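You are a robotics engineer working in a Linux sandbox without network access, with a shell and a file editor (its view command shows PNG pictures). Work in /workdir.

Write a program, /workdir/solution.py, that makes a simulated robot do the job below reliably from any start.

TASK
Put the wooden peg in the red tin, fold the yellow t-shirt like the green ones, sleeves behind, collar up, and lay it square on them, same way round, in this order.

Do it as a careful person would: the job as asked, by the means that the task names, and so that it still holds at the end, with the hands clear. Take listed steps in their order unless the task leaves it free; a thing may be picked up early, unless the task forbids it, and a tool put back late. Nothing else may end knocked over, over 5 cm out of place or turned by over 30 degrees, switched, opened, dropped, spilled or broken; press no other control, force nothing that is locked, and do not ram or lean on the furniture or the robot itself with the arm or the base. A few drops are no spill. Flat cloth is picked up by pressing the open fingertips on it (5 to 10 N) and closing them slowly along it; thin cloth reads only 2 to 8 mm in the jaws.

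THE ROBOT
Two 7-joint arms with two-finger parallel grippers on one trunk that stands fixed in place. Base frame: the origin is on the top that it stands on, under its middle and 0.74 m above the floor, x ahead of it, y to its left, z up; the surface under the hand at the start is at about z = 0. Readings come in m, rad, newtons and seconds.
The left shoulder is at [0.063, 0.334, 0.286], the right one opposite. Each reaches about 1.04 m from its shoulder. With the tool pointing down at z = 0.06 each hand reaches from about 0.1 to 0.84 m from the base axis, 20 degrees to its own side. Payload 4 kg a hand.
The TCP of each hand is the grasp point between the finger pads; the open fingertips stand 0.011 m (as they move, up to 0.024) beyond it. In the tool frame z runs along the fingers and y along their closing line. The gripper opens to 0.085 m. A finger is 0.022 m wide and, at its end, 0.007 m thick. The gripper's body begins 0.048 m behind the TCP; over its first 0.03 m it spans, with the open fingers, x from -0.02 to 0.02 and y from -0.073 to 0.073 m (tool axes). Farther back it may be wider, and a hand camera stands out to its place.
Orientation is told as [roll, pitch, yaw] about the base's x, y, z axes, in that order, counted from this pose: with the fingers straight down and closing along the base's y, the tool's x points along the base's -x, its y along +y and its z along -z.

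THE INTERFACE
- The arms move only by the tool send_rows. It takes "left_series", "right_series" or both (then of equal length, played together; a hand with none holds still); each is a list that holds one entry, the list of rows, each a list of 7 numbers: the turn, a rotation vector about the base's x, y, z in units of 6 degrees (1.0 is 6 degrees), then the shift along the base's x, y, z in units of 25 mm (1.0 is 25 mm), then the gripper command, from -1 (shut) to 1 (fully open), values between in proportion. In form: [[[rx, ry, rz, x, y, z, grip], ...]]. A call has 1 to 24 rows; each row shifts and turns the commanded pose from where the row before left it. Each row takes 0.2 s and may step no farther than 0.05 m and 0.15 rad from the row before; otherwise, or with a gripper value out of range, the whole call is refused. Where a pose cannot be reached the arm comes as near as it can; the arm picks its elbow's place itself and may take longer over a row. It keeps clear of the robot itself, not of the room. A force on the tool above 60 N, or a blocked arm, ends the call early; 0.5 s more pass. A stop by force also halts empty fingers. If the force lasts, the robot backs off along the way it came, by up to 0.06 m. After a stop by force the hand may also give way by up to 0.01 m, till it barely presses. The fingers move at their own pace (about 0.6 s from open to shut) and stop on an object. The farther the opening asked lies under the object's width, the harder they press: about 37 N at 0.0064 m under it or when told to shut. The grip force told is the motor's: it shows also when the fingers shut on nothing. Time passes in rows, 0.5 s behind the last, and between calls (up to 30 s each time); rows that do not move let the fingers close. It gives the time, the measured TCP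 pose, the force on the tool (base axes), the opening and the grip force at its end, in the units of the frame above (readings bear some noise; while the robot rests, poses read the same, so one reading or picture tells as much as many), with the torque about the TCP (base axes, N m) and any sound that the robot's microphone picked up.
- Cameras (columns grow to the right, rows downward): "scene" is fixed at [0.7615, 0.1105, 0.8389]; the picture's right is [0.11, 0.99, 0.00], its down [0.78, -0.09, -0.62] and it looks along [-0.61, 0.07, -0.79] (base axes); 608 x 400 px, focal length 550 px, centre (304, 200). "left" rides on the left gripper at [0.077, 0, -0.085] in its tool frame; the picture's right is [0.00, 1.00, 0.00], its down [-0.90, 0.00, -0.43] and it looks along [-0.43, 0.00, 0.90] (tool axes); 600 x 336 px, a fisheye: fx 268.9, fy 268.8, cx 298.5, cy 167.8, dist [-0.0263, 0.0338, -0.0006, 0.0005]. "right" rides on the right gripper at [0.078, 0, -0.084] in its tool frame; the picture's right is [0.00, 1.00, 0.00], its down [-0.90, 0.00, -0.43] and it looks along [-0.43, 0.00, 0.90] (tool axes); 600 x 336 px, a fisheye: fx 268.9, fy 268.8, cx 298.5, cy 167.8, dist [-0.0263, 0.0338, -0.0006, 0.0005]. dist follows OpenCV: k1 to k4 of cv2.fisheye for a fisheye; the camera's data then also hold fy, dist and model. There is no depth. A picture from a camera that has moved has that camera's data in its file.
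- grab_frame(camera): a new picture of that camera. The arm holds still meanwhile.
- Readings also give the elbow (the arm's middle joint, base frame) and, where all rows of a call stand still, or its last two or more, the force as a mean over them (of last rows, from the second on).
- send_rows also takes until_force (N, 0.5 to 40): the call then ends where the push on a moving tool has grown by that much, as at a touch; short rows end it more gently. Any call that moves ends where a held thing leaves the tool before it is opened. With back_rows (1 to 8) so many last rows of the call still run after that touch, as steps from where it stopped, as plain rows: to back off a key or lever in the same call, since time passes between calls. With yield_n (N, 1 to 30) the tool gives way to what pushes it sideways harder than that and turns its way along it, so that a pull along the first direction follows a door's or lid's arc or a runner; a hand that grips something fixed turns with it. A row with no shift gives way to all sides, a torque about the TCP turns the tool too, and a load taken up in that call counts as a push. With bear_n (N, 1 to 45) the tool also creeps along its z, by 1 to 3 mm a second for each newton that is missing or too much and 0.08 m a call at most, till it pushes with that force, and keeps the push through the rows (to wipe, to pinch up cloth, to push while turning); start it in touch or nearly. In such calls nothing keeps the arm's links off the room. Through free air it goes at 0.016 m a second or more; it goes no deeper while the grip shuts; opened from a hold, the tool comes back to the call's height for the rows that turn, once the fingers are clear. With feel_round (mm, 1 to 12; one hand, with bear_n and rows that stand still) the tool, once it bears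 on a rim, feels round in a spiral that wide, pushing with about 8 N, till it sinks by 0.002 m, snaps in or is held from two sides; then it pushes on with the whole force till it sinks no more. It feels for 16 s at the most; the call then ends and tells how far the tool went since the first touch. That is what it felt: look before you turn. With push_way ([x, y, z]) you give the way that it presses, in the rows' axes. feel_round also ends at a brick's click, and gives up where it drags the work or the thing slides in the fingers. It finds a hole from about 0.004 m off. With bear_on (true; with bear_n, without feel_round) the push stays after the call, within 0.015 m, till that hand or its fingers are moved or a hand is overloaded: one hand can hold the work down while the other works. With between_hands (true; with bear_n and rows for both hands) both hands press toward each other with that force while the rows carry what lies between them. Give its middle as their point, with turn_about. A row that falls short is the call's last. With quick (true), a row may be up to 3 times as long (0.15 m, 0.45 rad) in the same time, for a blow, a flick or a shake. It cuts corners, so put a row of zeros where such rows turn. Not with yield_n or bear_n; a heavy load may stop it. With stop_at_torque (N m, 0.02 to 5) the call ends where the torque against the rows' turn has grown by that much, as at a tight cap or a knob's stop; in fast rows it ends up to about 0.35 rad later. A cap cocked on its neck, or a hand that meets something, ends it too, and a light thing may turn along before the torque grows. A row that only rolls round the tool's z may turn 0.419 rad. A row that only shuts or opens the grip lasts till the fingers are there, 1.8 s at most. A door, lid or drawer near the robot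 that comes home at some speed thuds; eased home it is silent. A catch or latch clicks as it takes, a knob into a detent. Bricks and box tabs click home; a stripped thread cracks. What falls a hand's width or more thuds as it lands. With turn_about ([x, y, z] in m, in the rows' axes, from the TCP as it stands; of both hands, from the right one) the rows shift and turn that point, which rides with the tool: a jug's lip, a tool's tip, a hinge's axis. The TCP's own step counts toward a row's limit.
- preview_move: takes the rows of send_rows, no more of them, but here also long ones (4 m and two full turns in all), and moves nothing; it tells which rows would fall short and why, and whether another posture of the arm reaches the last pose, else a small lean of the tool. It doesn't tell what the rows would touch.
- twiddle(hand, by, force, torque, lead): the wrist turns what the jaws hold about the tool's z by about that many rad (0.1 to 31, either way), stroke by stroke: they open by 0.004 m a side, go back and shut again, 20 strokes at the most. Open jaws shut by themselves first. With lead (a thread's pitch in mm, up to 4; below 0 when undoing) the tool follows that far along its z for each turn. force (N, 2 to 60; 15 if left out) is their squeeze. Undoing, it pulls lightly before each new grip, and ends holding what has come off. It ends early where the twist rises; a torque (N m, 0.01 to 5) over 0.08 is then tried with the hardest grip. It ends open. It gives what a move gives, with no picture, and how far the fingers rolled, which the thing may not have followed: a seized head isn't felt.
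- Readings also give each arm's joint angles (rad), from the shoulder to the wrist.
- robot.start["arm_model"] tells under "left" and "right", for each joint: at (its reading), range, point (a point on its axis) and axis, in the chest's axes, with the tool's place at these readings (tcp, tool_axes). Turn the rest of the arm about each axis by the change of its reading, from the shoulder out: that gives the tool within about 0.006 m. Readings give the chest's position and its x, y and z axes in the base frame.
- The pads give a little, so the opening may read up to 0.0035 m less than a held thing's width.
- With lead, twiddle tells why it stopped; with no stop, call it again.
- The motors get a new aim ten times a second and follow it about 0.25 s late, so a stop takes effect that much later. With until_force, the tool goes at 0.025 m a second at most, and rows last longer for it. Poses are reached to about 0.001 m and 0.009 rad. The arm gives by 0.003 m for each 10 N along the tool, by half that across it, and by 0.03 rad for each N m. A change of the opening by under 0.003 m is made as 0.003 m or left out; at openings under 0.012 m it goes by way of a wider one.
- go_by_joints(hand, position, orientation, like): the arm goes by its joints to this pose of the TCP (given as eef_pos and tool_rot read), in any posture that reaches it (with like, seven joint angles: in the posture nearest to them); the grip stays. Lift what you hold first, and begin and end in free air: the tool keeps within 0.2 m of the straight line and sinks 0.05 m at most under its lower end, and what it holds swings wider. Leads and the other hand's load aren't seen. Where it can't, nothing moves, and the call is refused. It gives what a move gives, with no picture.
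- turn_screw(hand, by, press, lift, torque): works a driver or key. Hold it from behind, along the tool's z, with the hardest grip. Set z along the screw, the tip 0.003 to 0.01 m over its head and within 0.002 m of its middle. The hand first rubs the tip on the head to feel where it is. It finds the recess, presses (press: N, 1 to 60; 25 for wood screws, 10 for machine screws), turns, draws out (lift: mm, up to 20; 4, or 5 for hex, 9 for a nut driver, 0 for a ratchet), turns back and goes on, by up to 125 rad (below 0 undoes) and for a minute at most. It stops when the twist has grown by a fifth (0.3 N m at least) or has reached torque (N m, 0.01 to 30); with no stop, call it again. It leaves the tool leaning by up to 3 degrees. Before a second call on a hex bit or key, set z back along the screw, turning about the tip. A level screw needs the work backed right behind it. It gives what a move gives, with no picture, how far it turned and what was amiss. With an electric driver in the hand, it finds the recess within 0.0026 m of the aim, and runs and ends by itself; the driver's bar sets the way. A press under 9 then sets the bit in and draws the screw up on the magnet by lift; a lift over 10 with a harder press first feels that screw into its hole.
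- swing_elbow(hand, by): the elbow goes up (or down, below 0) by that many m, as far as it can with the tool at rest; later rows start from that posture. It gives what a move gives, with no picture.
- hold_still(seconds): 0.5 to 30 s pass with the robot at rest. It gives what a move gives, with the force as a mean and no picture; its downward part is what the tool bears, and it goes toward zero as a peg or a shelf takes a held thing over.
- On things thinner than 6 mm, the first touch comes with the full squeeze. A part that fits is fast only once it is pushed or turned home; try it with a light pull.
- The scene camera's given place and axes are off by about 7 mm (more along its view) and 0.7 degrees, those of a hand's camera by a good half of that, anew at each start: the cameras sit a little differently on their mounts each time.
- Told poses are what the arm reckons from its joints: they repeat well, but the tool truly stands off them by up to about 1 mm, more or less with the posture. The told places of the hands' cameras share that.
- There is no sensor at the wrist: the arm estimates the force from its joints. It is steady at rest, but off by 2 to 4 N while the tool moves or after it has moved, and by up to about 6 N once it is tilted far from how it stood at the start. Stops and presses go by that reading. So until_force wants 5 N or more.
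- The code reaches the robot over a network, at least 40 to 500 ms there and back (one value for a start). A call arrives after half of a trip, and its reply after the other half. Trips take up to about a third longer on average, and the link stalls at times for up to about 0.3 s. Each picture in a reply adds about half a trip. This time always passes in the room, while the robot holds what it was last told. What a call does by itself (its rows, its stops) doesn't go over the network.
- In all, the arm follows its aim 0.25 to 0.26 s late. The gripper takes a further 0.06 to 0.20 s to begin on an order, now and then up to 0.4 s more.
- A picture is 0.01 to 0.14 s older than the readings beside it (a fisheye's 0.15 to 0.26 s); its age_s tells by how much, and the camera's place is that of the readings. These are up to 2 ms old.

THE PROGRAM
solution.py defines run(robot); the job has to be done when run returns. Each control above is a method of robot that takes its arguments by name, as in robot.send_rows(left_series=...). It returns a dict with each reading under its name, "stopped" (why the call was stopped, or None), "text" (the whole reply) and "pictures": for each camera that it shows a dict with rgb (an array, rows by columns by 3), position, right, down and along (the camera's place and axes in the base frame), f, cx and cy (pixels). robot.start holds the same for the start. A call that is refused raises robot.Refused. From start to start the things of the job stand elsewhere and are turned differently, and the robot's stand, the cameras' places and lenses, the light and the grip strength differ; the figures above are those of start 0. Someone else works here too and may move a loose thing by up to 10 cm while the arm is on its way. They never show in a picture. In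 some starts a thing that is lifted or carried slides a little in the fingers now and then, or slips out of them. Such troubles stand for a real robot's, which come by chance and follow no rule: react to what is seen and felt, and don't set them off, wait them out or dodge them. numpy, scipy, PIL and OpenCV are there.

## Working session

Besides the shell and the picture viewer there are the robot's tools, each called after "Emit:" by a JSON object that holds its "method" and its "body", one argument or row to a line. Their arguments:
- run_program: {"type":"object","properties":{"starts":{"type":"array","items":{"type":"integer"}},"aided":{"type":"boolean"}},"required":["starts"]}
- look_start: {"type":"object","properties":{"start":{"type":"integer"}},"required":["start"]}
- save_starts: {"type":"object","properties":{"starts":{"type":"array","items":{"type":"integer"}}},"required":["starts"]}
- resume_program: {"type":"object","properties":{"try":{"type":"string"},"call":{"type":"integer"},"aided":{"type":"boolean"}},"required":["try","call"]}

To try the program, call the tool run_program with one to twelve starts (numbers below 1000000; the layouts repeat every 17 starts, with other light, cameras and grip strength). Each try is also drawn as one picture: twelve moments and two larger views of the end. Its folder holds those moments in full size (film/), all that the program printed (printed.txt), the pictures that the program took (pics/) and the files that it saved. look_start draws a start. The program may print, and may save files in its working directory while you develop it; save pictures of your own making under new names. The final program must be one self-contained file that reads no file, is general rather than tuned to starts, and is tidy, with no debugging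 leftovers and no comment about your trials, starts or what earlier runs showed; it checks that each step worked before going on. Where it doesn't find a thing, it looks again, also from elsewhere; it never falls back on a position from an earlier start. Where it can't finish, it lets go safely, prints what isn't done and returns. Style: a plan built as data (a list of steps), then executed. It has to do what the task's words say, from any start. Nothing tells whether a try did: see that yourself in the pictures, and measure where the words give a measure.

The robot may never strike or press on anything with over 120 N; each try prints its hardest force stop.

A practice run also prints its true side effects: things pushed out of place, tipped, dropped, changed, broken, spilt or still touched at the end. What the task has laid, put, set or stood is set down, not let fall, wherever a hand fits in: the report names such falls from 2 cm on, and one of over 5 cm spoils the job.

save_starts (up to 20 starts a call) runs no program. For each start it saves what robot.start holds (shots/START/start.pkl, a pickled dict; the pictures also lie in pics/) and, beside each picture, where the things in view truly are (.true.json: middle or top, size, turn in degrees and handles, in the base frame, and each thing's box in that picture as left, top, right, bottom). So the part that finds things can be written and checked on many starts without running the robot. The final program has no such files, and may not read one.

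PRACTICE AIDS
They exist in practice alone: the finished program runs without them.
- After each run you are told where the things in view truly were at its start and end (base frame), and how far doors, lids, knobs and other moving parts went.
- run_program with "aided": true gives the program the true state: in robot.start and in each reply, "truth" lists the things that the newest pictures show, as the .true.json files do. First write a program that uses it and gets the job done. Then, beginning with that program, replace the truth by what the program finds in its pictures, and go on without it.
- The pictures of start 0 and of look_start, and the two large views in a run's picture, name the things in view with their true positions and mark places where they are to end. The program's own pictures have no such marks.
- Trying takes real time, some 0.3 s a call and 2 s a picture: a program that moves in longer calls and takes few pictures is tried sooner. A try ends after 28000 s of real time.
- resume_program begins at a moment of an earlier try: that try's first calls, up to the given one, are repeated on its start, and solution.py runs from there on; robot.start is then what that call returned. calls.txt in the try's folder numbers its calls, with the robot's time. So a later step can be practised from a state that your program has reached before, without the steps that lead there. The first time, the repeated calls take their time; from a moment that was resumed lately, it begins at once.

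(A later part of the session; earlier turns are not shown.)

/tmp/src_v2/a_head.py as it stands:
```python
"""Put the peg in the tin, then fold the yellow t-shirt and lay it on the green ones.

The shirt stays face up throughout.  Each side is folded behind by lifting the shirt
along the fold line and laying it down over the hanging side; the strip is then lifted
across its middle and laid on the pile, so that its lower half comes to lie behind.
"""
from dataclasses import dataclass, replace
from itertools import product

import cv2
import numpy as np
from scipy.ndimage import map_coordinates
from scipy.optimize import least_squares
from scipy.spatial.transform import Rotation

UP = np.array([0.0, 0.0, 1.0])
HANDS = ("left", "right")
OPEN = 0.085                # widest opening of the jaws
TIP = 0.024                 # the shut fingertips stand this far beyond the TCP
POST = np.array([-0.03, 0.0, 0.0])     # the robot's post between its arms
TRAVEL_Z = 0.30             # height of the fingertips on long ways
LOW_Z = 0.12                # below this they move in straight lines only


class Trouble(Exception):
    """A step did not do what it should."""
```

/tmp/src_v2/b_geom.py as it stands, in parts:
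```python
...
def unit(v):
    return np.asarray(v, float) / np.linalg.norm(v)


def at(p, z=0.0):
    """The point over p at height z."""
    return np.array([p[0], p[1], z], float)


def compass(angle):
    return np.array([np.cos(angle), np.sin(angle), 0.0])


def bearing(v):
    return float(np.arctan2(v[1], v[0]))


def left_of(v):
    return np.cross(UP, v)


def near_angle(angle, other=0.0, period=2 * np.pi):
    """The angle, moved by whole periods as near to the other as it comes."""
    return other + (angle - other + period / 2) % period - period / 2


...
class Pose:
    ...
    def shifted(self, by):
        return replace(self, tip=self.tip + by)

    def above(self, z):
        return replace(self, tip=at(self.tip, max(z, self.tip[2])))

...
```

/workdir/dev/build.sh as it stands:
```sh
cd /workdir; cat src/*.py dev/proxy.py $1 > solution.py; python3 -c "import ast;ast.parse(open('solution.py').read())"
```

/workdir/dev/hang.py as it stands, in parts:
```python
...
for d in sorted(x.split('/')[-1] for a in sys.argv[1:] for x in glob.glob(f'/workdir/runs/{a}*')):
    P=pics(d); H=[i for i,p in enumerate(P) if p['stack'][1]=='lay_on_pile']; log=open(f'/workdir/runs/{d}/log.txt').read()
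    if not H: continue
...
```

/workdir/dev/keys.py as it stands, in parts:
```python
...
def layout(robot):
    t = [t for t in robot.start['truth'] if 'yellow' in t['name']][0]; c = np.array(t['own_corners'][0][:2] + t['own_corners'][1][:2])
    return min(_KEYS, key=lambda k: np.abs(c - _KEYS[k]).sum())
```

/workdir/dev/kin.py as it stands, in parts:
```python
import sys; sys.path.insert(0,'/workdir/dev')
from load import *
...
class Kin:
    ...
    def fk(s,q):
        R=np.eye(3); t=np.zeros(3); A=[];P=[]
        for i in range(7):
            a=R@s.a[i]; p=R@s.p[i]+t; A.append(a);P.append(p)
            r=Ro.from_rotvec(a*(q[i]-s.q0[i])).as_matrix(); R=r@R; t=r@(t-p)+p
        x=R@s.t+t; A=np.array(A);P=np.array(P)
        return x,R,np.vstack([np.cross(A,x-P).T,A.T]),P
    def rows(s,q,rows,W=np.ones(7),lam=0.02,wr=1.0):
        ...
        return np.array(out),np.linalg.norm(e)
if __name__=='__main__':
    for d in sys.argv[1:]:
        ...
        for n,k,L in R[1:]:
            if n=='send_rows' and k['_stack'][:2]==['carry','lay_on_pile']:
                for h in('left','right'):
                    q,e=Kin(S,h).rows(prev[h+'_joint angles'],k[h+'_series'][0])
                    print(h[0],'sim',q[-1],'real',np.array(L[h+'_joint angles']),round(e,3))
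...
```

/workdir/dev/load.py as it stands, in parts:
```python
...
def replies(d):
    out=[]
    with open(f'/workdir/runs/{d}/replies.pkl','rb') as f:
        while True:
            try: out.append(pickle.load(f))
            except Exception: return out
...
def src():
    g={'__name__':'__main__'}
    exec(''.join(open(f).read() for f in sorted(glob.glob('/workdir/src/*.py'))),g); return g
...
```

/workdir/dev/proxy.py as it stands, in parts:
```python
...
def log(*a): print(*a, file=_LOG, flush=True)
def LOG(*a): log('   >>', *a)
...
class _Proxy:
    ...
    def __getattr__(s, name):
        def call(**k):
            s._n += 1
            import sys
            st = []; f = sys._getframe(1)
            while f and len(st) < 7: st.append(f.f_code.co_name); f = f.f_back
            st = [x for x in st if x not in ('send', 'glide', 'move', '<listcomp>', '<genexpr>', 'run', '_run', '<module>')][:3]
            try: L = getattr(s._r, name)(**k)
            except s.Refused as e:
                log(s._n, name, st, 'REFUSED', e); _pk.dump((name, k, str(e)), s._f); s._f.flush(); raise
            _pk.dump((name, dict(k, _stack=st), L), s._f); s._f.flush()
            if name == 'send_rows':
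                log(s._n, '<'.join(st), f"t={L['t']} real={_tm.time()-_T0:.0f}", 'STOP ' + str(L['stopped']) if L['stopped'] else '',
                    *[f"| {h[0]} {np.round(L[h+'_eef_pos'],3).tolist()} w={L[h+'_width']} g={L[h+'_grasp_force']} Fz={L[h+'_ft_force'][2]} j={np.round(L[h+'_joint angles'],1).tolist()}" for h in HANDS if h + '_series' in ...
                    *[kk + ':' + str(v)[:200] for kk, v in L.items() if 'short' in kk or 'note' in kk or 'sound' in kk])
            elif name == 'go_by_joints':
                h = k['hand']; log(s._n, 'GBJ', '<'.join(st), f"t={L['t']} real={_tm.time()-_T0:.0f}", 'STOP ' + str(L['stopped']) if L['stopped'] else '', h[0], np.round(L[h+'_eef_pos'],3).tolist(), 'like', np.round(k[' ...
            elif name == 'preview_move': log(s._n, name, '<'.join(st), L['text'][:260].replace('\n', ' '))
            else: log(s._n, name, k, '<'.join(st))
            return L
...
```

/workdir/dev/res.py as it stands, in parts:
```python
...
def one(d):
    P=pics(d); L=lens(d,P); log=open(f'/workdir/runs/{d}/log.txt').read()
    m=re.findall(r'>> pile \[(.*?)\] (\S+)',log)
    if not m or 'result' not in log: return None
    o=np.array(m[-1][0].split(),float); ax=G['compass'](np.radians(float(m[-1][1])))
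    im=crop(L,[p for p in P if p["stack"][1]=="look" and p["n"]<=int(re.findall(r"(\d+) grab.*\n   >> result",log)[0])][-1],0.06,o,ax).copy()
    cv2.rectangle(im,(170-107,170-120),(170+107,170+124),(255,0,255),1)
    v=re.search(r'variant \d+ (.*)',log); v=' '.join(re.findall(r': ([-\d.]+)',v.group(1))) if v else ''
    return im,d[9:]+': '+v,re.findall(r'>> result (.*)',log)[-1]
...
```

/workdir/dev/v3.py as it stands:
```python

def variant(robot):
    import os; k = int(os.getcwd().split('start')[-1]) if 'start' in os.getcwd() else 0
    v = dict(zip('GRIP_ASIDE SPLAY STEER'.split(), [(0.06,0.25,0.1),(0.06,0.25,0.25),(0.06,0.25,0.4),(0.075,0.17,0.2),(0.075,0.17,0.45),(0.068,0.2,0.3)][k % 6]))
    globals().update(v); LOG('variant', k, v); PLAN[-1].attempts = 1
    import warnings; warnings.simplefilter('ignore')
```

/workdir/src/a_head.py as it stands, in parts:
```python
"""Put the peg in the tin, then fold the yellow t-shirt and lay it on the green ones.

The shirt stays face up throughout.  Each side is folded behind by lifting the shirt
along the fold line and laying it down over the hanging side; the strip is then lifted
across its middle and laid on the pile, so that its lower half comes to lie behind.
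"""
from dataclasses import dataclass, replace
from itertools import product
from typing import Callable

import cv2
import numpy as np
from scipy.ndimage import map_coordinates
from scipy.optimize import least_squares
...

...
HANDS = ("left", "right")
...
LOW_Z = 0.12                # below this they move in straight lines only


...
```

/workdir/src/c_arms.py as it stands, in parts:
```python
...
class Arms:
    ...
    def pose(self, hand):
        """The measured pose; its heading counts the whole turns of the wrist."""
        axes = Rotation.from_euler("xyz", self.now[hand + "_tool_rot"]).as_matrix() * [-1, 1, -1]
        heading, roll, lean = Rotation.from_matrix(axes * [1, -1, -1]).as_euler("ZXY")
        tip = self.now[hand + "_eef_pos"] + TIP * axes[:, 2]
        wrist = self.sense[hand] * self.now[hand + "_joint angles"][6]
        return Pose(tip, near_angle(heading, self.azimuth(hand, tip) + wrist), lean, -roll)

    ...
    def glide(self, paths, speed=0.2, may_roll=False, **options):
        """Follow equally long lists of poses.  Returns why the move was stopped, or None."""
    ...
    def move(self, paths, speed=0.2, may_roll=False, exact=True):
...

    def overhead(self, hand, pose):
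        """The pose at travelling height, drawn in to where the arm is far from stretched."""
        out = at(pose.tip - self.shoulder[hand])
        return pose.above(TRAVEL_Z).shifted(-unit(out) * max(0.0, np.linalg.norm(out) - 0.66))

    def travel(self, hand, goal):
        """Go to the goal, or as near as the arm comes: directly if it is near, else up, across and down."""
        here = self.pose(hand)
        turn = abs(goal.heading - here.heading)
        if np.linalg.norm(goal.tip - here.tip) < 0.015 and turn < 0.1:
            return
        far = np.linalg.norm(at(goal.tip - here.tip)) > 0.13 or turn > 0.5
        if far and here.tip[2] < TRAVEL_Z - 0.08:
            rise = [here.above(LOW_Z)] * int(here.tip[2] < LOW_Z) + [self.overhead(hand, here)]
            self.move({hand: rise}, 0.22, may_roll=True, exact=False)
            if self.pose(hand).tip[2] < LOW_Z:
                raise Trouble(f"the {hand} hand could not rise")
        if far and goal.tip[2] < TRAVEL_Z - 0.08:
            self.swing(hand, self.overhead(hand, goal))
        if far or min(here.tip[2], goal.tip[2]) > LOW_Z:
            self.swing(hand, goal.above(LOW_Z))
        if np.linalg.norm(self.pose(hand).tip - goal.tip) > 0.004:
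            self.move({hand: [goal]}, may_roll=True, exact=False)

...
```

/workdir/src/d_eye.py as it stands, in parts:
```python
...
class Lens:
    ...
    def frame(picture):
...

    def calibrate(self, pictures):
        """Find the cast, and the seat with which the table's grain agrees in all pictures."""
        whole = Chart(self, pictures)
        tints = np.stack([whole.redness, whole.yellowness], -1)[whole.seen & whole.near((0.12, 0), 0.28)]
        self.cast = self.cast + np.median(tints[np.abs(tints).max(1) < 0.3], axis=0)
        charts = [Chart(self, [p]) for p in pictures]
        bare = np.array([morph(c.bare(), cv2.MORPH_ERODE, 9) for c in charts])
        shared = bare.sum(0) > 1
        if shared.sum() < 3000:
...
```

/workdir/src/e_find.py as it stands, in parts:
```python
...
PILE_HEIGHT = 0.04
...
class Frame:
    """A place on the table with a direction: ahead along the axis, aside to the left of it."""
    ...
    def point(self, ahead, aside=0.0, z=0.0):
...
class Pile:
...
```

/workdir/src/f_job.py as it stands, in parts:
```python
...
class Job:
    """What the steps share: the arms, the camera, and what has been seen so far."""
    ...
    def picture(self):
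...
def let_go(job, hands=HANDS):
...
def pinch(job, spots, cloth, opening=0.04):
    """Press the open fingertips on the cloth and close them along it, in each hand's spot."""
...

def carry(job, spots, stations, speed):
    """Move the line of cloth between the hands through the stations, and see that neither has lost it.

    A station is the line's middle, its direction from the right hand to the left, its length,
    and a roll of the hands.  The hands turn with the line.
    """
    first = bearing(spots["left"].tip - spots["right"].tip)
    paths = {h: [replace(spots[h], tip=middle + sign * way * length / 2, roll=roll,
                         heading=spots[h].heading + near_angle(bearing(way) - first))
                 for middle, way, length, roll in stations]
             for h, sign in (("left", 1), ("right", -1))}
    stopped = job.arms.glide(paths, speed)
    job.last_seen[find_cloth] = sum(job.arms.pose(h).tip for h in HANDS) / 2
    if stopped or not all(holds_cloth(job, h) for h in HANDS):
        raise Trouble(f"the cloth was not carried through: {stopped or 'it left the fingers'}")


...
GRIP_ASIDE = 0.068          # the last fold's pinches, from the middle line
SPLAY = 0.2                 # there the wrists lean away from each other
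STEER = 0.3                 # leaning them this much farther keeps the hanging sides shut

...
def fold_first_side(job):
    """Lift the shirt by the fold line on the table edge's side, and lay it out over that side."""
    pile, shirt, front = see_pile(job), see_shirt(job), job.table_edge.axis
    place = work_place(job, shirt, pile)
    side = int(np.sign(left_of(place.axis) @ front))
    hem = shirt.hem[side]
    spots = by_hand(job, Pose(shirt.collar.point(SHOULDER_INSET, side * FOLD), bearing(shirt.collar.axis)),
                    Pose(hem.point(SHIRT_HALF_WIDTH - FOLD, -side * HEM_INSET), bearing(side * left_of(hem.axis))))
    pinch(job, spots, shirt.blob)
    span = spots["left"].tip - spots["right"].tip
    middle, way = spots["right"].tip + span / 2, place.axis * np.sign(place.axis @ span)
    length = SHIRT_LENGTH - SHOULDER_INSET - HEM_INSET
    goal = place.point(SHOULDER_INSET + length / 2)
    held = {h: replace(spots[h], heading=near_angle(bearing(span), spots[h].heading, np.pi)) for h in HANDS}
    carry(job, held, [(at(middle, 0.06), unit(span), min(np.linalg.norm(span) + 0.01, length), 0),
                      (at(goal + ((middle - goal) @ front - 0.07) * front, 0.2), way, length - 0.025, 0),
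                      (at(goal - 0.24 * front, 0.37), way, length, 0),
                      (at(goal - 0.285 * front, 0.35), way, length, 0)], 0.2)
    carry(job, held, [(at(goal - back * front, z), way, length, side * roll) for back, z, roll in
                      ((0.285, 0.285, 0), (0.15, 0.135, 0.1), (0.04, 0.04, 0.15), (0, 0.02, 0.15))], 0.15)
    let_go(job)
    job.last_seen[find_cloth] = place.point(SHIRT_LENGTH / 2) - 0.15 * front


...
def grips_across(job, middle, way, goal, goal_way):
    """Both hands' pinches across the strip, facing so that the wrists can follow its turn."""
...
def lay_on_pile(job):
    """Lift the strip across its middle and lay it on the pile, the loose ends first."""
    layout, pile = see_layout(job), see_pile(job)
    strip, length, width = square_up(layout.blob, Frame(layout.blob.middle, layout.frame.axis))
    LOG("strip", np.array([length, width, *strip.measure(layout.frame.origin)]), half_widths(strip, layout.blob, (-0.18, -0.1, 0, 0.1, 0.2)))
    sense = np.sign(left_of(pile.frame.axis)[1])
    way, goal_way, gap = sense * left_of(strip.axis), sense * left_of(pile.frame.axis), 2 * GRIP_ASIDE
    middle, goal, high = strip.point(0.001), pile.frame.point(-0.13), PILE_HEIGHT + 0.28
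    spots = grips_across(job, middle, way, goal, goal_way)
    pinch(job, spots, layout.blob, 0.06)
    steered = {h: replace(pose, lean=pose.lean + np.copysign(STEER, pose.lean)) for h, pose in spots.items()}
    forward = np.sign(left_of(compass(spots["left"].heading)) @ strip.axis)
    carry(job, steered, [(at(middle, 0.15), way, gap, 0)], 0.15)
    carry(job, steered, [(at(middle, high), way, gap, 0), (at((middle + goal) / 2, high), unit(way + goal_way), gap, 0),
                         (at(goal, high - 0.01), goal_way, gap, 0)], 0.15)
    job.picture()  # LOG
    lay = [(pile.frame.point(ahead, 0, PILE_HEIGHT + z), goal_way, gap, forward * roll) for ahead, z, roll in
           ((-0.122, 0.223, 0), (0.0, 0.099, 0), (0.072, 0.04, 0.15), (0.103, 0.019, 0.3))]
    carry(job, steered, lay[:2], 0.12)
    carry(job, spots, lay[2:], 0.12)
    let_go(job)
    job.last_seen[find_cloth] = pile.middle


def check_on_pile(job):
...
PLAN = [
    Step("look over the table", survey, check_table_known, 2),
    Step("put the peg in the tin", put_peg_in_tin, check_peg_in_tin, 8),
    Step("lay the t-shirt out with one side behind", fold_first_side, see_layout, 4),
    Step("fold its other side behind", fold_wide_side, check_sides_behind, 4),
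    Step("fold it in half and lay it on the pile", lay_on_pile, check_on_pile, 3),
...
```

```bash
cd /workdir && cat > dev/simlay.py <<'E'
import sys,re; sys.path.insert(0,'/workdir/dev')
from kin import *
G=src(); globals().update({k:v for k,v in G.items() if k not in('__name__','run')})
class Bot:
    class Refused(Exception): pass
    def __init__(s,S,L):
        s.start={**S,**{k:v for k,v in L.items() if k!='pictures'}}; s.K={h:Kin(S,h) for h in HANDS}; s.q={h:np.array(L[h+'_joint angles']) for h in HANDS}
        s.R0={h:Ro.from_euler('xyz',L[h+'_tool_rot']).as_matrix() for h in HANDS}; s.Rq={h:s.K[h].fk(s.q[h])[1] for h in HANDS}
        s.off={h:np.array(L[h+'_eef_pos'])-s.K[h].fk(s.q[h])[0] for h in HANDS}; s.Q={h:[] for h in HANDS}; s.err=0
    def send_rows(s,**k):
        out=dict(s.start,stopped=None)
        for h in HANDS:
            if h+'_series' in k:
                q,e=s.K[h].rows(s.q[h],k[h+'_series'][0]); s.q[h]=q[-1]; s.Q[h]+=list(q); s.err=max(s.err,e)
            x,R,_,_=s.K[h].fk(s.q[h]); out[h+'_eef_pos']=x+s.off[h]; out[h+'_tool_rot']=Ro.from_matrix(R@s.Rq[h].T@s.R0[h]).as_euler('xyz'); out[h+'_joint angles']=s.q[h]
        return out
    def gaps(s):
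        g=[]
        for a,b in zip(s.Q['left'],s.Q['right']):
            C=[];D=[]
            for h,q in(('left',a),('right',b)):
                x,R,_,P=s.K[h].fk(q); T=R@s.Rq[h].T@s.R0[h]*[-1,1,-1]
                C.append(np.vstack([np.linspace(P[1],P[3],8),np.linspace(P[3],P[5],8)])); D.append(np.array([x+T@[0.078,0,-0.1],x+T@[0,0,-0.1],x+T@[0,0,-0.18],P[5]]))
            f=lambda A,B:np.linalg.norm(A[:,None]-B,axis=-1).min()
            g.append([f(*C),f(*D)])
        return np.min(g,0)
def cases():
    seen={}
    for d in sorted(glob.glob('/workdir/runs/01[03]_start*')):
        d=d.split('/')[-1]; R=replies(d); log=open(f'/workdir/runs/{d}/log.txt').read()
        P=[L for n,k,L in R[1:] if n=='send_rows' and 'pinch' in k['_stack'] and 'lay_on_pile' in k['_stack']]
        if P:
            m=re.findall(r'>> pile \[(.*?)\] (\S+)',log)[-1]; strip=lambda L:{k:v for k,v in L.items() if k not in('pictures','truth')}
            seen[int(d.split('start')[1])%17]=(d,strip(R[0][2]),strip(P[-1]),np.array(m[0].split(),float),np.radians(float(m[1])))
    return [seen[k] for k in sorted(seen)]
def sim(case,motion,shift=(0,0,0),**v):
    d,S,L,o,a=case; bot=Bot(S,L); job=Job(bot); job.picture=lambda:None
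    l,r=(job.arms.pose(h).tip for h in HANDS); way=unit(at(l-r)); middle=at((l+r)/2)
    pile=Pile(None,Frame(o+shift,compass(a)),0,0)
    try: motion(job,middle,way,pile,**v); t=''
    except Trouble as e: t='TROUBLE '+str(e)[-25:]
    Q={h:np.array(bot.Q[h]) for h in HANDS}; g=bot.gaps()
    return t,bot.err,g,Q,job
def motion(job,middle,way,pile,early=0,roll=0,bow=0,steer=0.3):
    goal_way,gap,goal,high=np.sign(left_of(pile.frame.axis)[1])*left_of(pile.frame.axis),2*GRIP_ASIDE,pile.frame.point(-0.13),PILE_HEIGHT+0.28
    spots=grips_across(job,middle,way,goal,goal_way)
    steered={h:replace(p,lean=p.lean+np.copysign(steer,p.lean)) for h,p in spots.items()}
    forward=np.sign(left_of(compass(spots['left'].heading+near_angle(bearing(goal_way)-bearing(way))))@pile.frame.axis)
    carry(job,steered if early==2 else spots,[(at(middle,0.15),way,gap,0)],0.15)
    carry(job,steered if early else spots,[(at(middle,high),way,gap,0),(at((middle+goal)/2+bow*unit(at(middle+goal)),high),unit(way+goal_way),gap,0),(at(goal,high),goal_way,gap,0)],0.15)
    lay=[(pile.frame.point(ahead,0,PILE_HEIGHT+z),goal_way,gap,forward*r*roll) for ahead,z,r in((-0.13,0.27,0),(-0.122,0.223,0),(0.0,0.099,0),(0.072,0.04,0.5),(0.103,0.019,1))]
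    carry(job,steered,lay[:3],0.12); carry(job,spots,lay[3:],0.12)
def line(a):
    c,v=a; t,e,g,Q,job=sim(c,motion,**v)
    return f"{c[0][9:]} {t} err{e:.3f} gaps{g} minj2 {Q['left'][:,1].min():.2f} Lend{Q['left'][-1][:4]} j3max {abs(Q['left'][:,2]).max():.1f} {abs(Q['right'][:,2]).max():.1f} lean {job.arms.pose('left').lean:.2f}"
if __name__=='__main__':
    import os
    if not os.path.exists('/tmp/cases.pkl'): pickle.dump(cases(),open('/tmp/cases.pkl','wb'))
    C=pickle.load(open('/tmp/cases.pkl','rb'))
    from multiprocessing import Pool
    for v in sys.argv[1:]:
        print(v)
        for l in Pool(2).map(line,[(c,eval(f'dict({v})')) for c in C]): print(l)
E
time python3 dev/simlay.py "early=0" "early=1,bow=0.06" | cut -c1-150
```

```text
early=0
102  err0.000 gaps[0.17 0.1 ] minj2 0.03 Lend[0.36 1.   0.37 1.03] j3max 0.4 1.0 lean -0.20
103  err0.002 gaps[0.16 0.1 ] minj2 0.07 Lend[0.2  1.13 0.17 0.7 ] j3max 0.2 1.8 lean -0.20
88  err0.000 gaps[0.17 0.1 ] minj2 0.01 Lend[0.44 0.97 0.42 1.12] j3max 0.4 1.2 lean -0.20
89  err0.000 gaps[0.16 0.1 ] minj2 0.04 Lend[0.35 1.02 0.34 0.98] j3max 0.3 1.2 lean -0.20
91  err0.000 gaps[0.16 0.1 ] minj2 -1.19 Lend[ 2.02 -1.11  1.74  1.97] j3max 1.7 0.1 lean -0.20
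92  err0.000 gaps[0.2 0.1] minj2 0.17 Lend[0.23 1.16 0.01 0.62] j3max 0.2 0.8 lean -0.20
93  err0.000 gaps[0.16 0.1 ] minj2 0.04 Lend[0.28 1.07 0.31 0.85] j3max 0.3 1.2 lean -0.20
94  err0.000 gaps[0.17 0.1 ] minj2 0.05 Lend[0.22 1.07 0.19 0.85] j3max 0.2 1.3 lean -0.20
95  err0.000 gaps[0.2 0.1] minj2 0.16 Lend[0.24 1.18 0.04 0.57] j3max 0.1 0.8 lean -0.20
96  err0.000 gaps[0.16 0.1 ] minj2 0.05 Lend[0.32 1.05 0.3  0.91] j3max 0.3 1.4 lean -0.20
97  err0.000 gaps[0.16 0.1 ] minj2 0.03 Lend[0.31 1.04 0.29 0.92] j3max 0.3 1.3 lean -0.20
98  err0.000 gaps[0.17 0.1 ] minj2 0.04 Lend[0.38 1.01 0.34 0.99] j3max 0.3 1.3 lean -0.20
99  err0.000 gaps[0.2 0.1] minj2 0.13 Lend[0.36 1.06 0.19 0.86] j3max 0.2 0.9 lean -0.20
100  err0.000 gaps[0.21 0.1 ] minj2 0.15 Lend[0.27 1.14 0.16 0.67] j3max 0.2 0.6 lean -0.20
101  err0.000 gaps[0.22 0.1 ] minj2 0.15 Lend[0.28 1.09 0.03 0.78] j3max 0.2 0.7 lean -0.20
early=1,bow=0.06
102  err0.000 gaps[0.18 0.11] minj2 -0.11 Lend[0.49 1.05 0.7  1.04] j3max 0.8 1.0 lean -0.20
103  err0.000 gaps[0.18 0.11] minj2 -0.08 Lend[0.3  1.15 0.51 0.71] j3max 0.6 1.1 lean -0.20
88  err0.000 gaps[0.18 0.11] minj2 -0.12 Lend[0.57 1.03 0.75 1.13] j3max 0.9 1.1 lean -0.20
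89  err0.000 gaps[0.18 0.11] minj2 -0.09 Lend[0.47 1.06 0.66 0.99] j3max 0.8 1.1 lean -0.20
91  err0.000 gaps[0.19 0.11] minj2 -1.58 Lend[ 2.06 -1.53  1.31  1.97] j3max 1.3 0.1 lean -0.20
92  err0.000 gaps[0.22 0.11] minj2 0.04 Lend[0.29 1.16 0.23 0.63] j3max 0.2 0.7 lean -0.20
93  err0.000 gaps[0.18 0.11] minj2 -0.11 Lend[0.39 1.12 0.66 0.86] j3max 0.8 0.9 lean -0.20
94  err0.000 gaps[0.19 0.11] minj2 -0.09 Lend[0.33 1.09 0.52 0.86] j3max 0.6 0.8 lean -0.20
95  err0.000 gaps[0.22 0.11] minj2 0.03 Lend[0.29 1.19 0.27 0.58] j3max 0.3 0.7 lean -0.20
96  err0.000 gaps[0.18 0.11] minj2 -0.09 Lend[0.44 1.09 0.63 0.92] j3max 0.8 1.1 lean -0.20
97  err0.000 gaps[0.18 0.11] minj2 -0.11 Lend[0.44 1.08 0.65 0.93] j3max 0.8 1.0 lean -0.20
98  err0.000 gaps[0.18 0.11] minj2 -0.10 Lend[0.51 1.06 0.68 1.  ] j3max 0.8 1.0 lean -0.20
99  err0.000 gaps[0.22 0.11] minj2 0.02 Lend[0.44 1.07 0.41 0.87] j3max 0.4 1.0 lean -0.20
100  err0.000 gaps[0.22 0.11] minj2 0.03 Lend[0.33 1.15 0.38 0.68] j3max 0.4 0.6 lean -0.20
101  err0.000 gaps[0.23 0.11] minj2 0.04 Lend[0.35 1.1  0.24 0.78] j3max 0.2 0.8 lean -0.20
real	0m7.941s
user	0m11.304s
sys	0m0.622s
```

```bash
cd /workdir && cat > dev/sim2.py <<'E'
from simlay import *
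def one(a):
    c,v=a; t,e,g,Q,job=sim(c,motion,**v)
    return (bool(t) or e>0.005),g[0],g[1],Q['left'][:,1].min(),abs(Q['left'][:,2]).max(),abs(Q['right'][:,2]).max(),Q['left'][-1][1]<0
if __name__=='__main__':
    C=pickle.load(open('/tmp/cases.pkl','rb'))
    from multiprocessing import Pool
    for v in sys.argv[1:]:
        print(v)
        for sh in((0,0,0),(0.05,0.05,0),(-0.05,-0.05,0),(-0.05,0.05,0),(0.04,-0.04,0)):
            R=np.array(Pool(2).map(one,[(c,dict(eval(f'dict({v})'),shift=sh)) for c in C if c[0][9:]!='91']),float)
            B=np.array(one(([c for c in C if c[0][9:]=='91'][0],dict(eval(f'dict({v})'),shift=sh))),float)
            print(' ',sh,'fail',int(R[:,0].sum()),'flip',int(R[:,6].sum()),'min',R[:,1:4].min(0),'max j3',R[:,4:6].max(0),'B',B[:6])
E
cd dev; python3 sim2.py "early=0,bow=0.1" "early=1,bow=0.12" "early=1,bow=0.16,steer=0.25" "early=2,bow=0.14"
```

```text
early=0,bow=0.1
  (0, 0, 0) fail 0 flip 0 min [0.17 0.1  0.11] max j3 [0.25 1.95] B [ 0.    0.16  0.1  -0.84  2.14  0.16]
  (0.05, 0.05, 0) fail 1 flip 0 min [0.16 0.09 0.11] max j3 [0.26 1.87] B [ 0.    0.16  0.11 -0.8   2.39  0.2 ]
  (-0.05, -0.05, 0) fail 0 flip 0 min [0.19 0.1  0.11] max j3 [0.26 1.4 ] B [ 0.    0.16  0.1  -1.02  1.95  0.13]
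  (-0.05, 0.05, 0) fail 5 flip 0 min [0.14 0.1  0.06] max j3 [0.43 2.1 ] B [ 0.    0.16  0.1  -1.16  1.74  0.14]
  (0.04, -0.04, 0) fail 0 flip 0 min [0.16 0.07 0.13] max j3 [0.34 1.34] B [ 0.    0.16  0.1  -0.73  2.44  0.18]
early=1,bow=0.12
  (0, 0, 0) fail 0 flip 0 min [ 0.19  0.11 -0.09] max j3 [0.77 1.12] B [ 0.    0.19  0.11 -1.41  1.5   0.14]
  (0.05, 0.05, 0) fail 0 flip 0 min [ 0.16  0.09 -0.09] max j3 [0.8  1.19] B [ 1.    0.19  0.11 -0.3   0.53  0.8 ]
  (-0.05, -0.05, 0) fail 0 flip 0 min [ 0.2   0.11 -0.08] max j3 [0.71 1.45] B [ 0.    0.19  0.11 -1.45  1.42  0.2 ]
  (-0.05, 0.05, 0) fail 0 flip 0 min [ 0.15  0.11 -0.13] max j3 [0.98 1.44] B [ 0.    0.19  0.11 -1.66  1.19  0.14]
  (0.04, -0.04, 0) fail 0 flip 0 min [ 0.16  0.07 -0.07] max j3 [0.63 1.  ] B [ 0.    0.19  0.11 -1.16  1.78  0.14]
early=1,bow=0.16,steer=0.25
  (0, 0, 0) fail 0 flip 0 min [ 0.2   0.11 -0.04] max j3 [0.56 1.18] B [ 1.    0.19  0.11 -0.24  0.6   0.8 ]
  (0.05, 0.05, 0) fail 0 flip 0 min [ 0.16  0.09 -0.05] max j3 [0.6  1.62] B [ 1.    0.19  0.11 -0.22  0.59  0.61]
  (-0.05, -0.05, 0) fail 0 flip 0 min [ 0.22  0.11 -0.04] max j3 [0.52 1.38] B [ 0.    0.19  0.11 -1.18  1.71  0.14]
  (-0.05, 0.05, 0) fail 0 flip 0 min [ 0.16  0.11 -0.07] max j3 [0.73 1.57] B [ 1.    0.19  0.11 -1.41  1.44  0.95]
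  (0.04, -0.04, 0) fail 0 flip 0 min [ 0.16  0.07 -0.02] max j3 [0.46 0.93] B [ 1.    0.19  0.11 -0.84  2.18  0.62]
early=2,bow=0.14
  (0, 0, 0) fail 0 flip 0 min [ 0.16  0.11 -0.12] max j3 [1.22 1.21] B [ 1.    0.22  0.11 -1.55  1.34  0.84]
  (0.05, 0.05, 0) fail 0 flip 0 min [ 0.13  0.09 -0.13] max j3 [1.29 1.25] B [ 1.    0.22  0.13 -0.44  0.83  0.74]
  (-0.05, -0.05, 0) fail 0 flip 0 min [ 0.16  0.11 -0.11] max j3 [1.17 1.45] B [ 0.    0.22  0.11 -1.58  1.27  0.21]
  (-0.05, 0.05, 0) fail 0 flip 5 min [ 0.13  0.11 -1.13] max j3 [2.15 1.43] B [ 0.    0.22  0.11 -1.77  1.03  0.21]
  (0.04, -0.04, 0) fail 0 flip 0 min [ 0.16  0.07 -0.09] max j3 [1.06 0.95] B [ 0.    0.22  0.11 -1.34  1.59  0.17]
```

```bash
cd /workdir && python3 - <<'E'
s=open('dev/simlay.py').read()
s=s.replace("    def gaps(s):","""    def swing_elbow(s,hand,by):
        K=s.K[hand]; q=s.q[hand]
        for _ in range(300):
            n=np.linalg.svd(K.fk(q)[2])[2][-1]; z=lambda q:K.fk(q)[3][3,2]
            n=n*np.sign(z(q+1e-3*n)-z(q-1e-3*n)); r=q+0.02*n
            if z(r)<=z(q) or (r<K.rng[:,0]).any() or (r>K.rng[:,1]).any(): break
            q=r
        s.q[hand]=q
        return s.send_rows()
    def gaps(s):""")
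s=s.replace("steer=0.3):","steer=0.3,elbow=0,z0=0.32):").replace("[(at(middle,high),way","[(at(middle,z0),way")
s=s.replace("    lay=[(pile","    if elbow: job.arms.now=job.robot.swing_elbow(hand='left',by=0.3)\n    lay=[(pile")
open('dev/simlay.py','w').write(s)
s=open('dev/sim2.py').read()
s=s.replace("Q['left'][-1][1]<0","Q['left'][-1][1]<0").replace("B[:6]","B")
open('dev/sim2.py','w').write(s)
E
cd dev; python3 sim2.py "early=0,bow=0.08,elbow=1,z0=0.29" "early=1,bow=0.08,elbow=1,z0=0.29" "early=1,bow=0.08,z0=0.29"
```

```text
early=0,bow=0.08,elbow=1,z0=0.29
  (0, 0, 0) fail 0 flip 0 min [0.17 0.1  0.11] max j3 [0.25 1.89] B [ 0.    0.16  0.1  -0.61  0.78  0.16  0.  ]
  (0.05, 0.05, 0) fail 2 flip 0 min [0.16 0.09 0.11] max j3 [0.26 1.9 ] B [ 0.    0.16  0.1  -0.34  1.08  0.17  0.  ]
  (-0.05, -0.05, 0) fail 0 flip 0 min [0.19 0.1  0.11] max j3 [0.23 1.39] B [ 0.    0.16  0.1  -1.06  0.84  0.13  0.  ]
  (-0.05, 0.05, 0) fail 5 flip 0 min [0.14 0.1  0.05] max j3 [0.43 2.1 ] B [ 0.    0.16  0.1  -0.87  0.72  0.14  0.  ]
  (0.04, -0.04, 0) fail 0 flip 0 min [0.16 0.07 0.14] max j3 [0.3  1.35] B [ 0.    0.16  0.1  -0.39  0.74  0.18  0.  ]
early=1,bow=0.08,elbow=1,z0=0.29
  (0, 0, 0) fail 0 flip 0 min [ 0.19  0.11 -0.09] max j3 [0.83 1.16] B [ 0.    0.19  0.11 -1.21  0.71  0.15  0.  ]
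  (0.05, 0.05, 0) fail 0 flip 0 min [ 0.15  0.09 -0.09] max j3 [0.86 1.26] B [ 0.    0.19  0.11 -1.18  2.83  0.16  1.  ]
  (-0.05, -0.05, 0) fail 0 flip 0 min [ 0.23  0.11 -0.08] max j3 [0.79 1.45] B [ 0.    0.19  0.11 -1.37  0.58  0.2   0.  ]
  (-0.05, 0.05, 0) fail 0 flip 0 min [ 0.15  0.11 -0.14] max j3 [1.08 1.5 ] B [ 0.    0.19  0.11 -1.36  0.92  0.15  0.  ]
  (0.04, -0.04, 0) fail 0 flip 0 min [ 0.16  0.07 -0.06] max j3 [0.68 0.92] B [ 0.    0.19  0.11 -1.06  0.83  0.15  0.  ]
early=1,bow=0.08,z0=0.29
  (0, 0, 0) fail 0 flip 0 min [ 0.18  0.11 -0.09] max j3 [0.83 1.16] B [ 0.    0.19  0.11 -1.53  1.37  0.15  1.  ]
  (0.05, 0.05, 0) fail 0 flip 0 min [ 0.15  0.09 -0.09] max j3 [0.86 1.26] B [ 0.    0.19  0.11 -1.47  1.46  0.16  1.  ]
  (-0.05, -0.05, 0) fail 0 flip 0 min [ 0.2   0.11 -0.08] max j3 [0.79 1.45] B [ 0.    0.19  0.11 -1.57  1.28  0.2   1.  ]
  (-0.05, 0.05, 0) fail 0 flip 0 min [ 0.15  0.11 -0.14] max j3 [1.08 1.5 ] B [ 0.    0.19  0.11 -1.76  1.04  0.15  1.  ]
  (0.04, -0.04, 0) fail 0 flip 0 min [ 0.16  0.07 -0.06] max j3 [0.68 0.92] B [ 0.    0.19  0.11 -1.3   1.63  0.15  1.  ]
```

```bash
cd /workdir && python3 - <<'E'
s=open('dev/simlay.py').read()
a=s.index("    carry(job,steered if early else"); b=s.index("    lay=[(pile")
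s=s[:a]+"""    def up():
        for h in HANDS: job.arms.now=job.robot.swing_elbow(hand=h,by=0.3)
    carry(job,steered if early else spots,[(at(middle,z0),way,gap,0),(at((middle+goal)/2+bow*unit(at(middle+goal)),high),unit(way+goal_way),gap,0)],0.15)
    if elbow&2: up()
    carry(job,steered if early else spots,[(at(goal,high),goal_way,gap,0)],0.15)
    if elbow&1: up()
"""+s[b:]
open('dev/simlay.py','w').write(s)
E
cd dev; python3 sim2.py "early=1,bow=0.08,elbow=3" "early=1,bow=0.08,elbow=2" "early=2,bow=0.08,elbow=3"
```

```text
early=1,bow=0.08,elbow=3
  (0, 0, 0) fail 0 flip 0 min [ 0.21  0.11 -0.1 ] max j3 [0.86 1.17] B [ 0.    0.19  0.11 -0.61  0.8   0.21  0.  ]
  (0.05, 0.05, 0) fail 0 flip 0 min [ 0.18  0.09 -0.11] max j3 [0.89 1.2 ] B [ 0.    0.19  0.11 -0.62  0.81  0.28  0.  ]
  (-0.05, -0.05, 0) fail 0 flip 0 min [ 0.23  0.11 -0.1 ] max j3 [0.79 1.47] B [ 0.    0.19  0.11 -0.59  1.09  0.14  0.  ]
  (-0.05, 0.05, 0) fail 0 flip 0 min [ 0.2   0.11 -0.16] max j3 [1.11 1.43] B [ 0.    0.19  0.11 -0.77  1.22  0.26  0.  ]
  (0.04, -0.04, 0) fail 0 flip 0 min [ 0.16  0.07 -0.08] max j3 [0.71 1.  ] B [ 0.    0.19  0.11 -0.48  0.75  0.18  0.  ]
early=1,bow=0.08,elbow=2
  (0, 0, 0) fail 0 flip 0 min [ 0.21  0.11 -0.1 ] max j3 [0.86 1.17] B [ 0.    0.19  0.11 -0.61  0.85  0.24  0.  ]
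  (0.05, 0.05, 0) fail 0 flip 0 min [ 0.18  0.09 -0.11] max j3 [0.89 1.2 ] B [ 0.    0.19  0.11 -0.62  0.81  0.31  0.  ]
  (-0.05, -0.05, 0) fail 0 flip 0 min [ 0.23  0.11 -0.1 ] max j3 [0.79 1.47] B [ 0.    0.19  0.11 -0.59  2.42  0.16  1.  ]
  (-0.05, 0.05, 0) fail 0 flip 0 min [ 0.2   0.11 -0.16] max j3 [1.11 1.43] B [ 0.    0.19  0.11 -0.77  0.94  0.26  0.  ]
  (0.04, -0.04, 0) fail 0 flip 0 min [ 0.16  0.07 -0.08] max j3 [0.71 1.  ] B [ 0.    0.19  0.11 -0.48  0.75  0.25  0.  ]
early=2,bow=0.08,elbow=3
  (0, 0, 0) fail 0 flip 1 min [ 0.21  0.11 -1.05] max j3 [3.05 1.17] B [ 0.    0.22  0.11 -0.73  0.82  0.22  0.  ]
  (0.05, 0.05, 0) fail 0 flip 5 min [ 0.18  0.09 -1.26] max j3 [3.05 1.19] B [ 0.    0.22  0.11 -0.76  0.8   0.29  0.  ]
  (-0.05, -0.05, 0) fail 0 flip 0 min [ 0.23  0.11 -0.15] max j3 [1.5  1.46] B [ 0.    0.22  0.11 -0.69  1.09  0.17  0.  ]
  (-0.05, 0.05, 0) fail 0 flip 7 min [ 0.2   0.11 -0.94] max j3 [3.05 1.43] B [ 0.    0.22  0.11 -0.87  1.23  0.27  0.  ]
  (0.04, -0.04, 0) fail 0 flip 0 min [ 0.16  0.07 -0.11] max j3 [1.21 1.  ] B [ 0.    0.22  0.11 -0.6   0.8   0.19  0.  ]
```

```bash
cd /workdir && python3 - <<'E'
s=open('src/f_job.py').read()
a=s.index("    middle, goal, high = strip.point(0.001)"); b=s.index("    let_go(job)\n    job.last_seen[find_cloth] = pile.middle")
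s=s[:a]+'''    middle, goal, high = strip.point(0.001), pile.frame.point(-0.13), PILE_HEIGHT + 0.28
    spots = grips_across(job, middle, way, goal, goal_way)
    steered = {h: replace(pose, lean=pose.lean + np.copysign(STEER, pose.lean)) for h, pose in spots.items()}
    forward = np.sign(left_of(compass(spots["left"].heading)) @ strip.axis)
    halfway = at((middle + goal) / 2 + 0.08 * unit(middle + goal), high)
    lay = [(pile.frame.point(ahead, 0, PILE_HEIGHT + z), goal_way, gap, forward * roll * ROLL) for ahead, z, roll in
           ((-0.122, 0.223, 0), (0.0, 0.099, 0), (0.072, 0.04, 0.5), (0.104, 0.019, 1))]
    pinch(job, spots, layout.blob, 0.06)
    carry(job, spots, [(at(middle, 0.15), way, gap, 0)], 0.15)
    carry(job, steered if EARLY else spots, [(at(middle, high), way, gap, 0), (halfway, unit(way + goal_way), gap, 0)], 0.15)
    job.arms.raise_elbows()
    carry(job, steered, [(at(goal, high - 0.01), goal_way, gap, 0)], 0.15)
    job.arms.raise_elbows()
    job.picture()  # LOG
    carry(job, steered, lay[:2], 0.12, may_roll=True)
    carry(job, steered if KEEP else spots, lay[2:], 0.12, may_roll=True)
'''+s[b:]
s=s.replace("def carry(job, spots, stations, speed):","def carry(job, spots, stations, speed, may_roll=False):").replace("stopped = job.arms.glide(paths, speed)\n","stopped = job.arms.glide(paths, speed, may_roll)\n")
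s=s.replace("STEER = 0.3  ","ROLL, EARLY, KEEP = 0, 1, 0\nSTEER = 0.3  ")
open('src/f_job.py','w').write(s)
s=open('src/c_arms.py').read()
s=s.replace('''    def overhead(self''','''    def raise_elbows(self):
        """Bring the elbows, which drift aside on long paths, back up; the hands stay where they are."""
        for hand in HANDS:
            with suppress(self.robot.Refused):
                self.now = self.robot.swing_elbow(hand=hand, by=0.3)

    def overhead(self''')
s=s.replace('''            self.move({hand: rise}, 0.22, may_roll=True, exact=False)
''','''            self.move({hand: rise}, 0.22, may_roll=True, exact=False)
            if self.pose(hand).tip[2] < LOW_Z:
                homeward = unit(at(self.shoulder[hand] - here.tip))
                self.move({hand: [here.above(LOW_Z + 0.04).shifted(0.12 * homeward)]}, may_roll=True, exact=False)
''')
open('src/c_arms.py','w').write(s)
s=open('src/a_head.py').read()
s=s.replace("from dataclasses","from contextlib import suppress\nfrom dataclasses")
open('src/a_head.py','w').write(s)
s=open('dev/proxy.py').read()
s=s.replace("            elif name == 'preview_move'","            elif name == 'swing_elbow': h = k['hand']; log(s._n, 'ELBOW', h, f\"t={L['t']}\", L['stopped'], np.round(L[h+'_eef_pos'],3).tolist(), np.round(L[h+'_joint angles'],1).tolist(), L[h+'_width'])\n            elif name == 'preview_move'")
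open('dev/proxy.py','w').write(s)
open('dev/v4.py','w').write('''
def variant(robot):
    import os; k = int(os.getcwd().split('start')[-1]) if 'start' in os.getcwd() else 0
    v = dict(zip('EARLY ROLL KEEP'.split(), [(1,0,0),(1,0.25,0),(0,0,0),(1,0,1)][k % 4]))
    globals().update(v); LOG('variant', k, v); PLAN[-1].attempts = 1
    import warnings; warnings.simplefilter('ignore')
''')
E
cat dev/fake.py | head -60; sh dev/build.sh dev/v4.py
```

```text
# flat-world stand-in for the robot: catches programming errors before a real try
import sys; sys.path.insert(0,'/workdir/dev')
from load import *
import os,tempfile
from scipy.spatial.transform import Rotation as Rot
G=src(); Chart,Lens=G['Chart'],G['Lens']
class Fake:
    class Refused(Exception): pass
    def __init__(s,new,old):
        d=f'006_start{new}'; s.start=replies(d)[0][2]; s.s=dict(s.start); P=pics(d); s.T=truth(d)
        L=Lens(); L.mount,L.cast=pickle.load(open('/tmp/M.pkl','rb'))[new]; s.c=Chart(L,P[:4],0.012); s.tex=s.c.rgb.copy(); s.tex[~s.c.seen]=(170,160,150)
        s.p0=P[0]; s.stage=0; s.hold=None; s.peg=np.array(s.T['wooden peg']['centre'])
        s.later=[]
        for f in ('p01_right_fold1','p04_right_fold2','p08_right_end'):
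            p=pickle.load(open(f'/workdir/runs/005_start{old}/{f}.pkl','rb')); p['opening']=0.085; s.later.append(Chart(Lens(),[p],0.004 if 'end' not in f else 0.05))
        s.rho={h:(1 if h=='right' else -1)*s.s[h+'_joint angles'][6] for h in('left','right')}
    def send_rows(s,**k):
        s.s=dict(s.s); rel=False
        for h in('left','right'):
            if h+'_series' in k:
                rows=k[h+'_series'][0]; assert 1<=len(rows)<=24
                for r in rows:
                    r=np.array(r); assert np.linalg.norm(r[:3])*np.radians(6)<=0.15 and np.linalg.norm(r[3:6])<=2 and abs(r[6])<=1,r
                    p=s.s[h+'_eef_pos']=(np.array(s.s[h+'_eef_pos'])+r[3:6]*0.025).tolist()
                    R=Rot.from_rotvec(r[:3]*np.radians(6))*Rot.from_euler('xyz',s.s[h+'_tool_rot']); s.s[h+'_tool_rot']=R.as_euler('xyz').tolist()
                    x=-R.as_matrix()[:,0]; s.rho[h]=G['near_angle'](np.arctan2(x[1],x[0])-np.arctan2(p[1]-(0.334 if h=='left' else -0.334),p[0]-0.063),s.rho[h])
                    s.s[h+'_joint angles']=[0]*6+[(1 if h=='right' else -1)*s.rho[h]]
                w=(r[6]+1)/2*0.085
                if w<0.002 and s.hold is None: s.hold='peg' if np.linalg.norm((p-s.peg)[:2])<0.03 else 'cloth'; s.pegtake(p)
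                if s.hold and w<0.002: w=0.015 if s.hold=='peg' else 0.004
                elif s.hold and h=='right': rel=True
                s.s[h+'_width']=w
        if rel:
            if s.hold=='peg':
                x=-R.as_matrix()[:,0]; a,b=G['Frame'](np.array(p)-0.024*R.as_matrix()[:,2],x).measure(s.c.points); s.tex[(abs(a)<0.052)&(abs(b)<0.008)]=s.wood
            else:
                c=s.later[s.stage]; s.stage+=1; y=G['morph'](s.mask(),cv2.MORPH_DILATE,7); s.tex[y]=np.median(s.tex[s.c.bare()],0)
                m=G['morph'](G['find_cloth'](c).mask if G['find_cloth'](c) else c.blobs(c.yellow(),0.02)[0].mask,cv2.MORPH_DILATE,1); s.tex[m]=c.rgb[m]; s.m=m
            s.hold=None
        s.s['t']=round(s.s['t']+0.2*len(rows)+0.7,1); s.s['stopped']=None; return s.s
    def go_by_joints(s,hand,position,orientation,like):
        s.s=dict(s.s); h=hand; s.s[h+'_eef_pos']=position; s.s[h+'_tool_rot']=orientation; s.s[h+'_joint angles']=like; s.rho[h]=(1 if h=='right' else -1)*like[6]; s.s['stopped']=None; return s.s
    def mask(s): return s.m if hasattr(s,'m') else G['find_cloth'](s.c).mask
    def pegtake(s,p):
        if s.hold=='peg':
            b=G['find_peg'](s.c); s.wood=np.percentile(s.tex[b.mask],75,0); s.tex[G['morph'](b.mask,cv2.MORPH_DILATE,7)]=np.median(s.tex[s.c.bare()],0); s.peg=s.peg+9
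    def preview_move(s,**k): return {'text':'every row is in reach'}
    def grab_frame(s,camera):
        if camera!='right': return {'pictures':{camera:s.start['pictures'][camera]}}
        R=Rot.from_euler('xyz',s.s['right_tool_rot']).as_matrix()*[-1,1,-1]; p=dict(s.p0); p.pop('truth')
        p['position']=s.s['right_eef_pos']+R@[0.078,0,-0.084]; p['right']=R@[0,1,0]; p['down']=R@[-0.9028,0,-0.43]; p['along']=R@[-0.43,0,0.9028]
        v,u=np.indices((336,600)); x=(u-p['cx'])/p['f']; y=(v-p['cy'])/p['fy']; r=np.hypot(x,y)+1e-9
        th=np.linspace(0,1.5,200); th=np.interp(r,th*np.polyval([*p['dist'][::-1],1],th**2),th)
        d=(np.sin(th)*x/r)[...,None]*p['right']+(np.sin(th)*y/r)[...,None]*p['down']+np.cos(th)[...,None]*p['along']
        q=p['position']-d*(p['position'][2]-0.012)/np.minimum(d[...,2:],-1e-3); q=((q[...,:2]-Chart.ORIGIN)/Chart.CELL).astype('f4')
        p['rgb']=cv2.remap(s.tex,q[...,1],q[...,0],cv2.INTER_LINEAR,borderValue=(170,160,150)).astype('u1')
        return {'pictures':{camera:p},'stopped':None,'text':''}
if __name__=='__main__':
    code=open('/workdir/solution.py').read(); os.makedirs('/tmp/fk',exist_ok=True); os.chdir('/tmp/fk')
    new=int(sys.argv[1]); g={'__name__':'__main__'}; exec(code,g); g['run'](Fake(new,new%17))
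```

```bash
cd /workdir && sed -i 's/^    def mask(s): return/    def swing_elbow(s,**k): return s.s\n    def mask(s): return/' dev/fake.py && python3 dev/fake.py 17 2>&1 | tail -n 5; tail -n 14 /tmp/fk/log.txt | cut -c1-130
```

```text
Done: the peg is in the tin and the t-shirt lies folded on the pile.
104 carry<lay_on_pile<perform t=74.3 real=15  | l [0.479, 0.312, 0.331] w=0.004 g=0.0 Fz=0.0 j=[0.0, 0.0, 0.0, 0.0, 0.0, 0.0, 2.3]
105 ELBOW left t=74.3 None [0.479, 0.312, 0.331] [0.0, 0.0, 0.0, 0.0, 0.0, 0.0, 2.3] 0.004
106 ELBOW right t=74.3 None [0.371, 0.195, 0.331] [0.0, 0.0, 0.0, 0.0, 0.0, 0.0, -3.4] 0.004
107 grab_frame {'camera': 'right'} picture<lay_on_pile<perform
108 carry<lay_on_pile<perform t=77.0 real=15  | l [0.575, 0.224, 0.16] w=0.004 g=0.0 Fz=0.0 j=[0.0, 0.0, 0.0, 0.0, 0.0, 0.0, 2.1] 
109 carry<lay_on_pile<perform t=78.9 real=15  | l [0.647, 0.149, 0.083] w=0.004 g=0.0 Fz=0.0 j=[0.0, 0.0, 0.0, 0.0, 0.0, 0.0, 2.0]
110 jaws<let_go<lay_on_pile t=79.8 real=15  | l [0.647, 0.149, 0.083] w=0.03 g=0.0 Fz=0.0 j=[0.0, 0.0, 0.0, 0.0, 0.0, 0.0, 2.0] | 
111 back_off<let_go<lay_on_pile t=81.7 real=15  | l [0.651, 0.153, 0.252] w=0.03 g=0.0 Fz=0.0 j=[0.0, 0.0, 0.0, 0.0, 0.0, 0.0, 2.0
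112 GBJ swing<travel<park t=81.7 real=15  l [0.409, 0.629, 0.64] like [-0.7, 0.1, 0.0, 0.8, 0.0, 1.9, -0.0] got [-0.7, 0.1, 0.0, 0
113 jaws<let_go<lay_on_pile t=82.6 real=15  | r [0.461, -0.053, 0.252] w=0.085 g=0.0 Fz=0.0 j=[0.0, 0.0, 0.0, 0.0, 0.0, 0.0, -2.9]
114 GBJ swing<travel<look t=82.6 real=15  r [0.481, 0.122, 0.352] like [0.8, 0.6, 0.0, 0.9, 0.0, 1.7, 0.0] got [0.8, 0.6, 0.0, 0.9
115 grab_frame {'camera': 'right'} picture<look<locate
   >> result [-0.099  0.106 -0.117  0.107] [[82,88],[113,106],[97,102],[85,97],[58,65]]
   >> collar 0.019576220863028432 ((np.float64(-0.09818320846976847), np.float64(0.009878634297879302)), np.float64(0.999995047237
```

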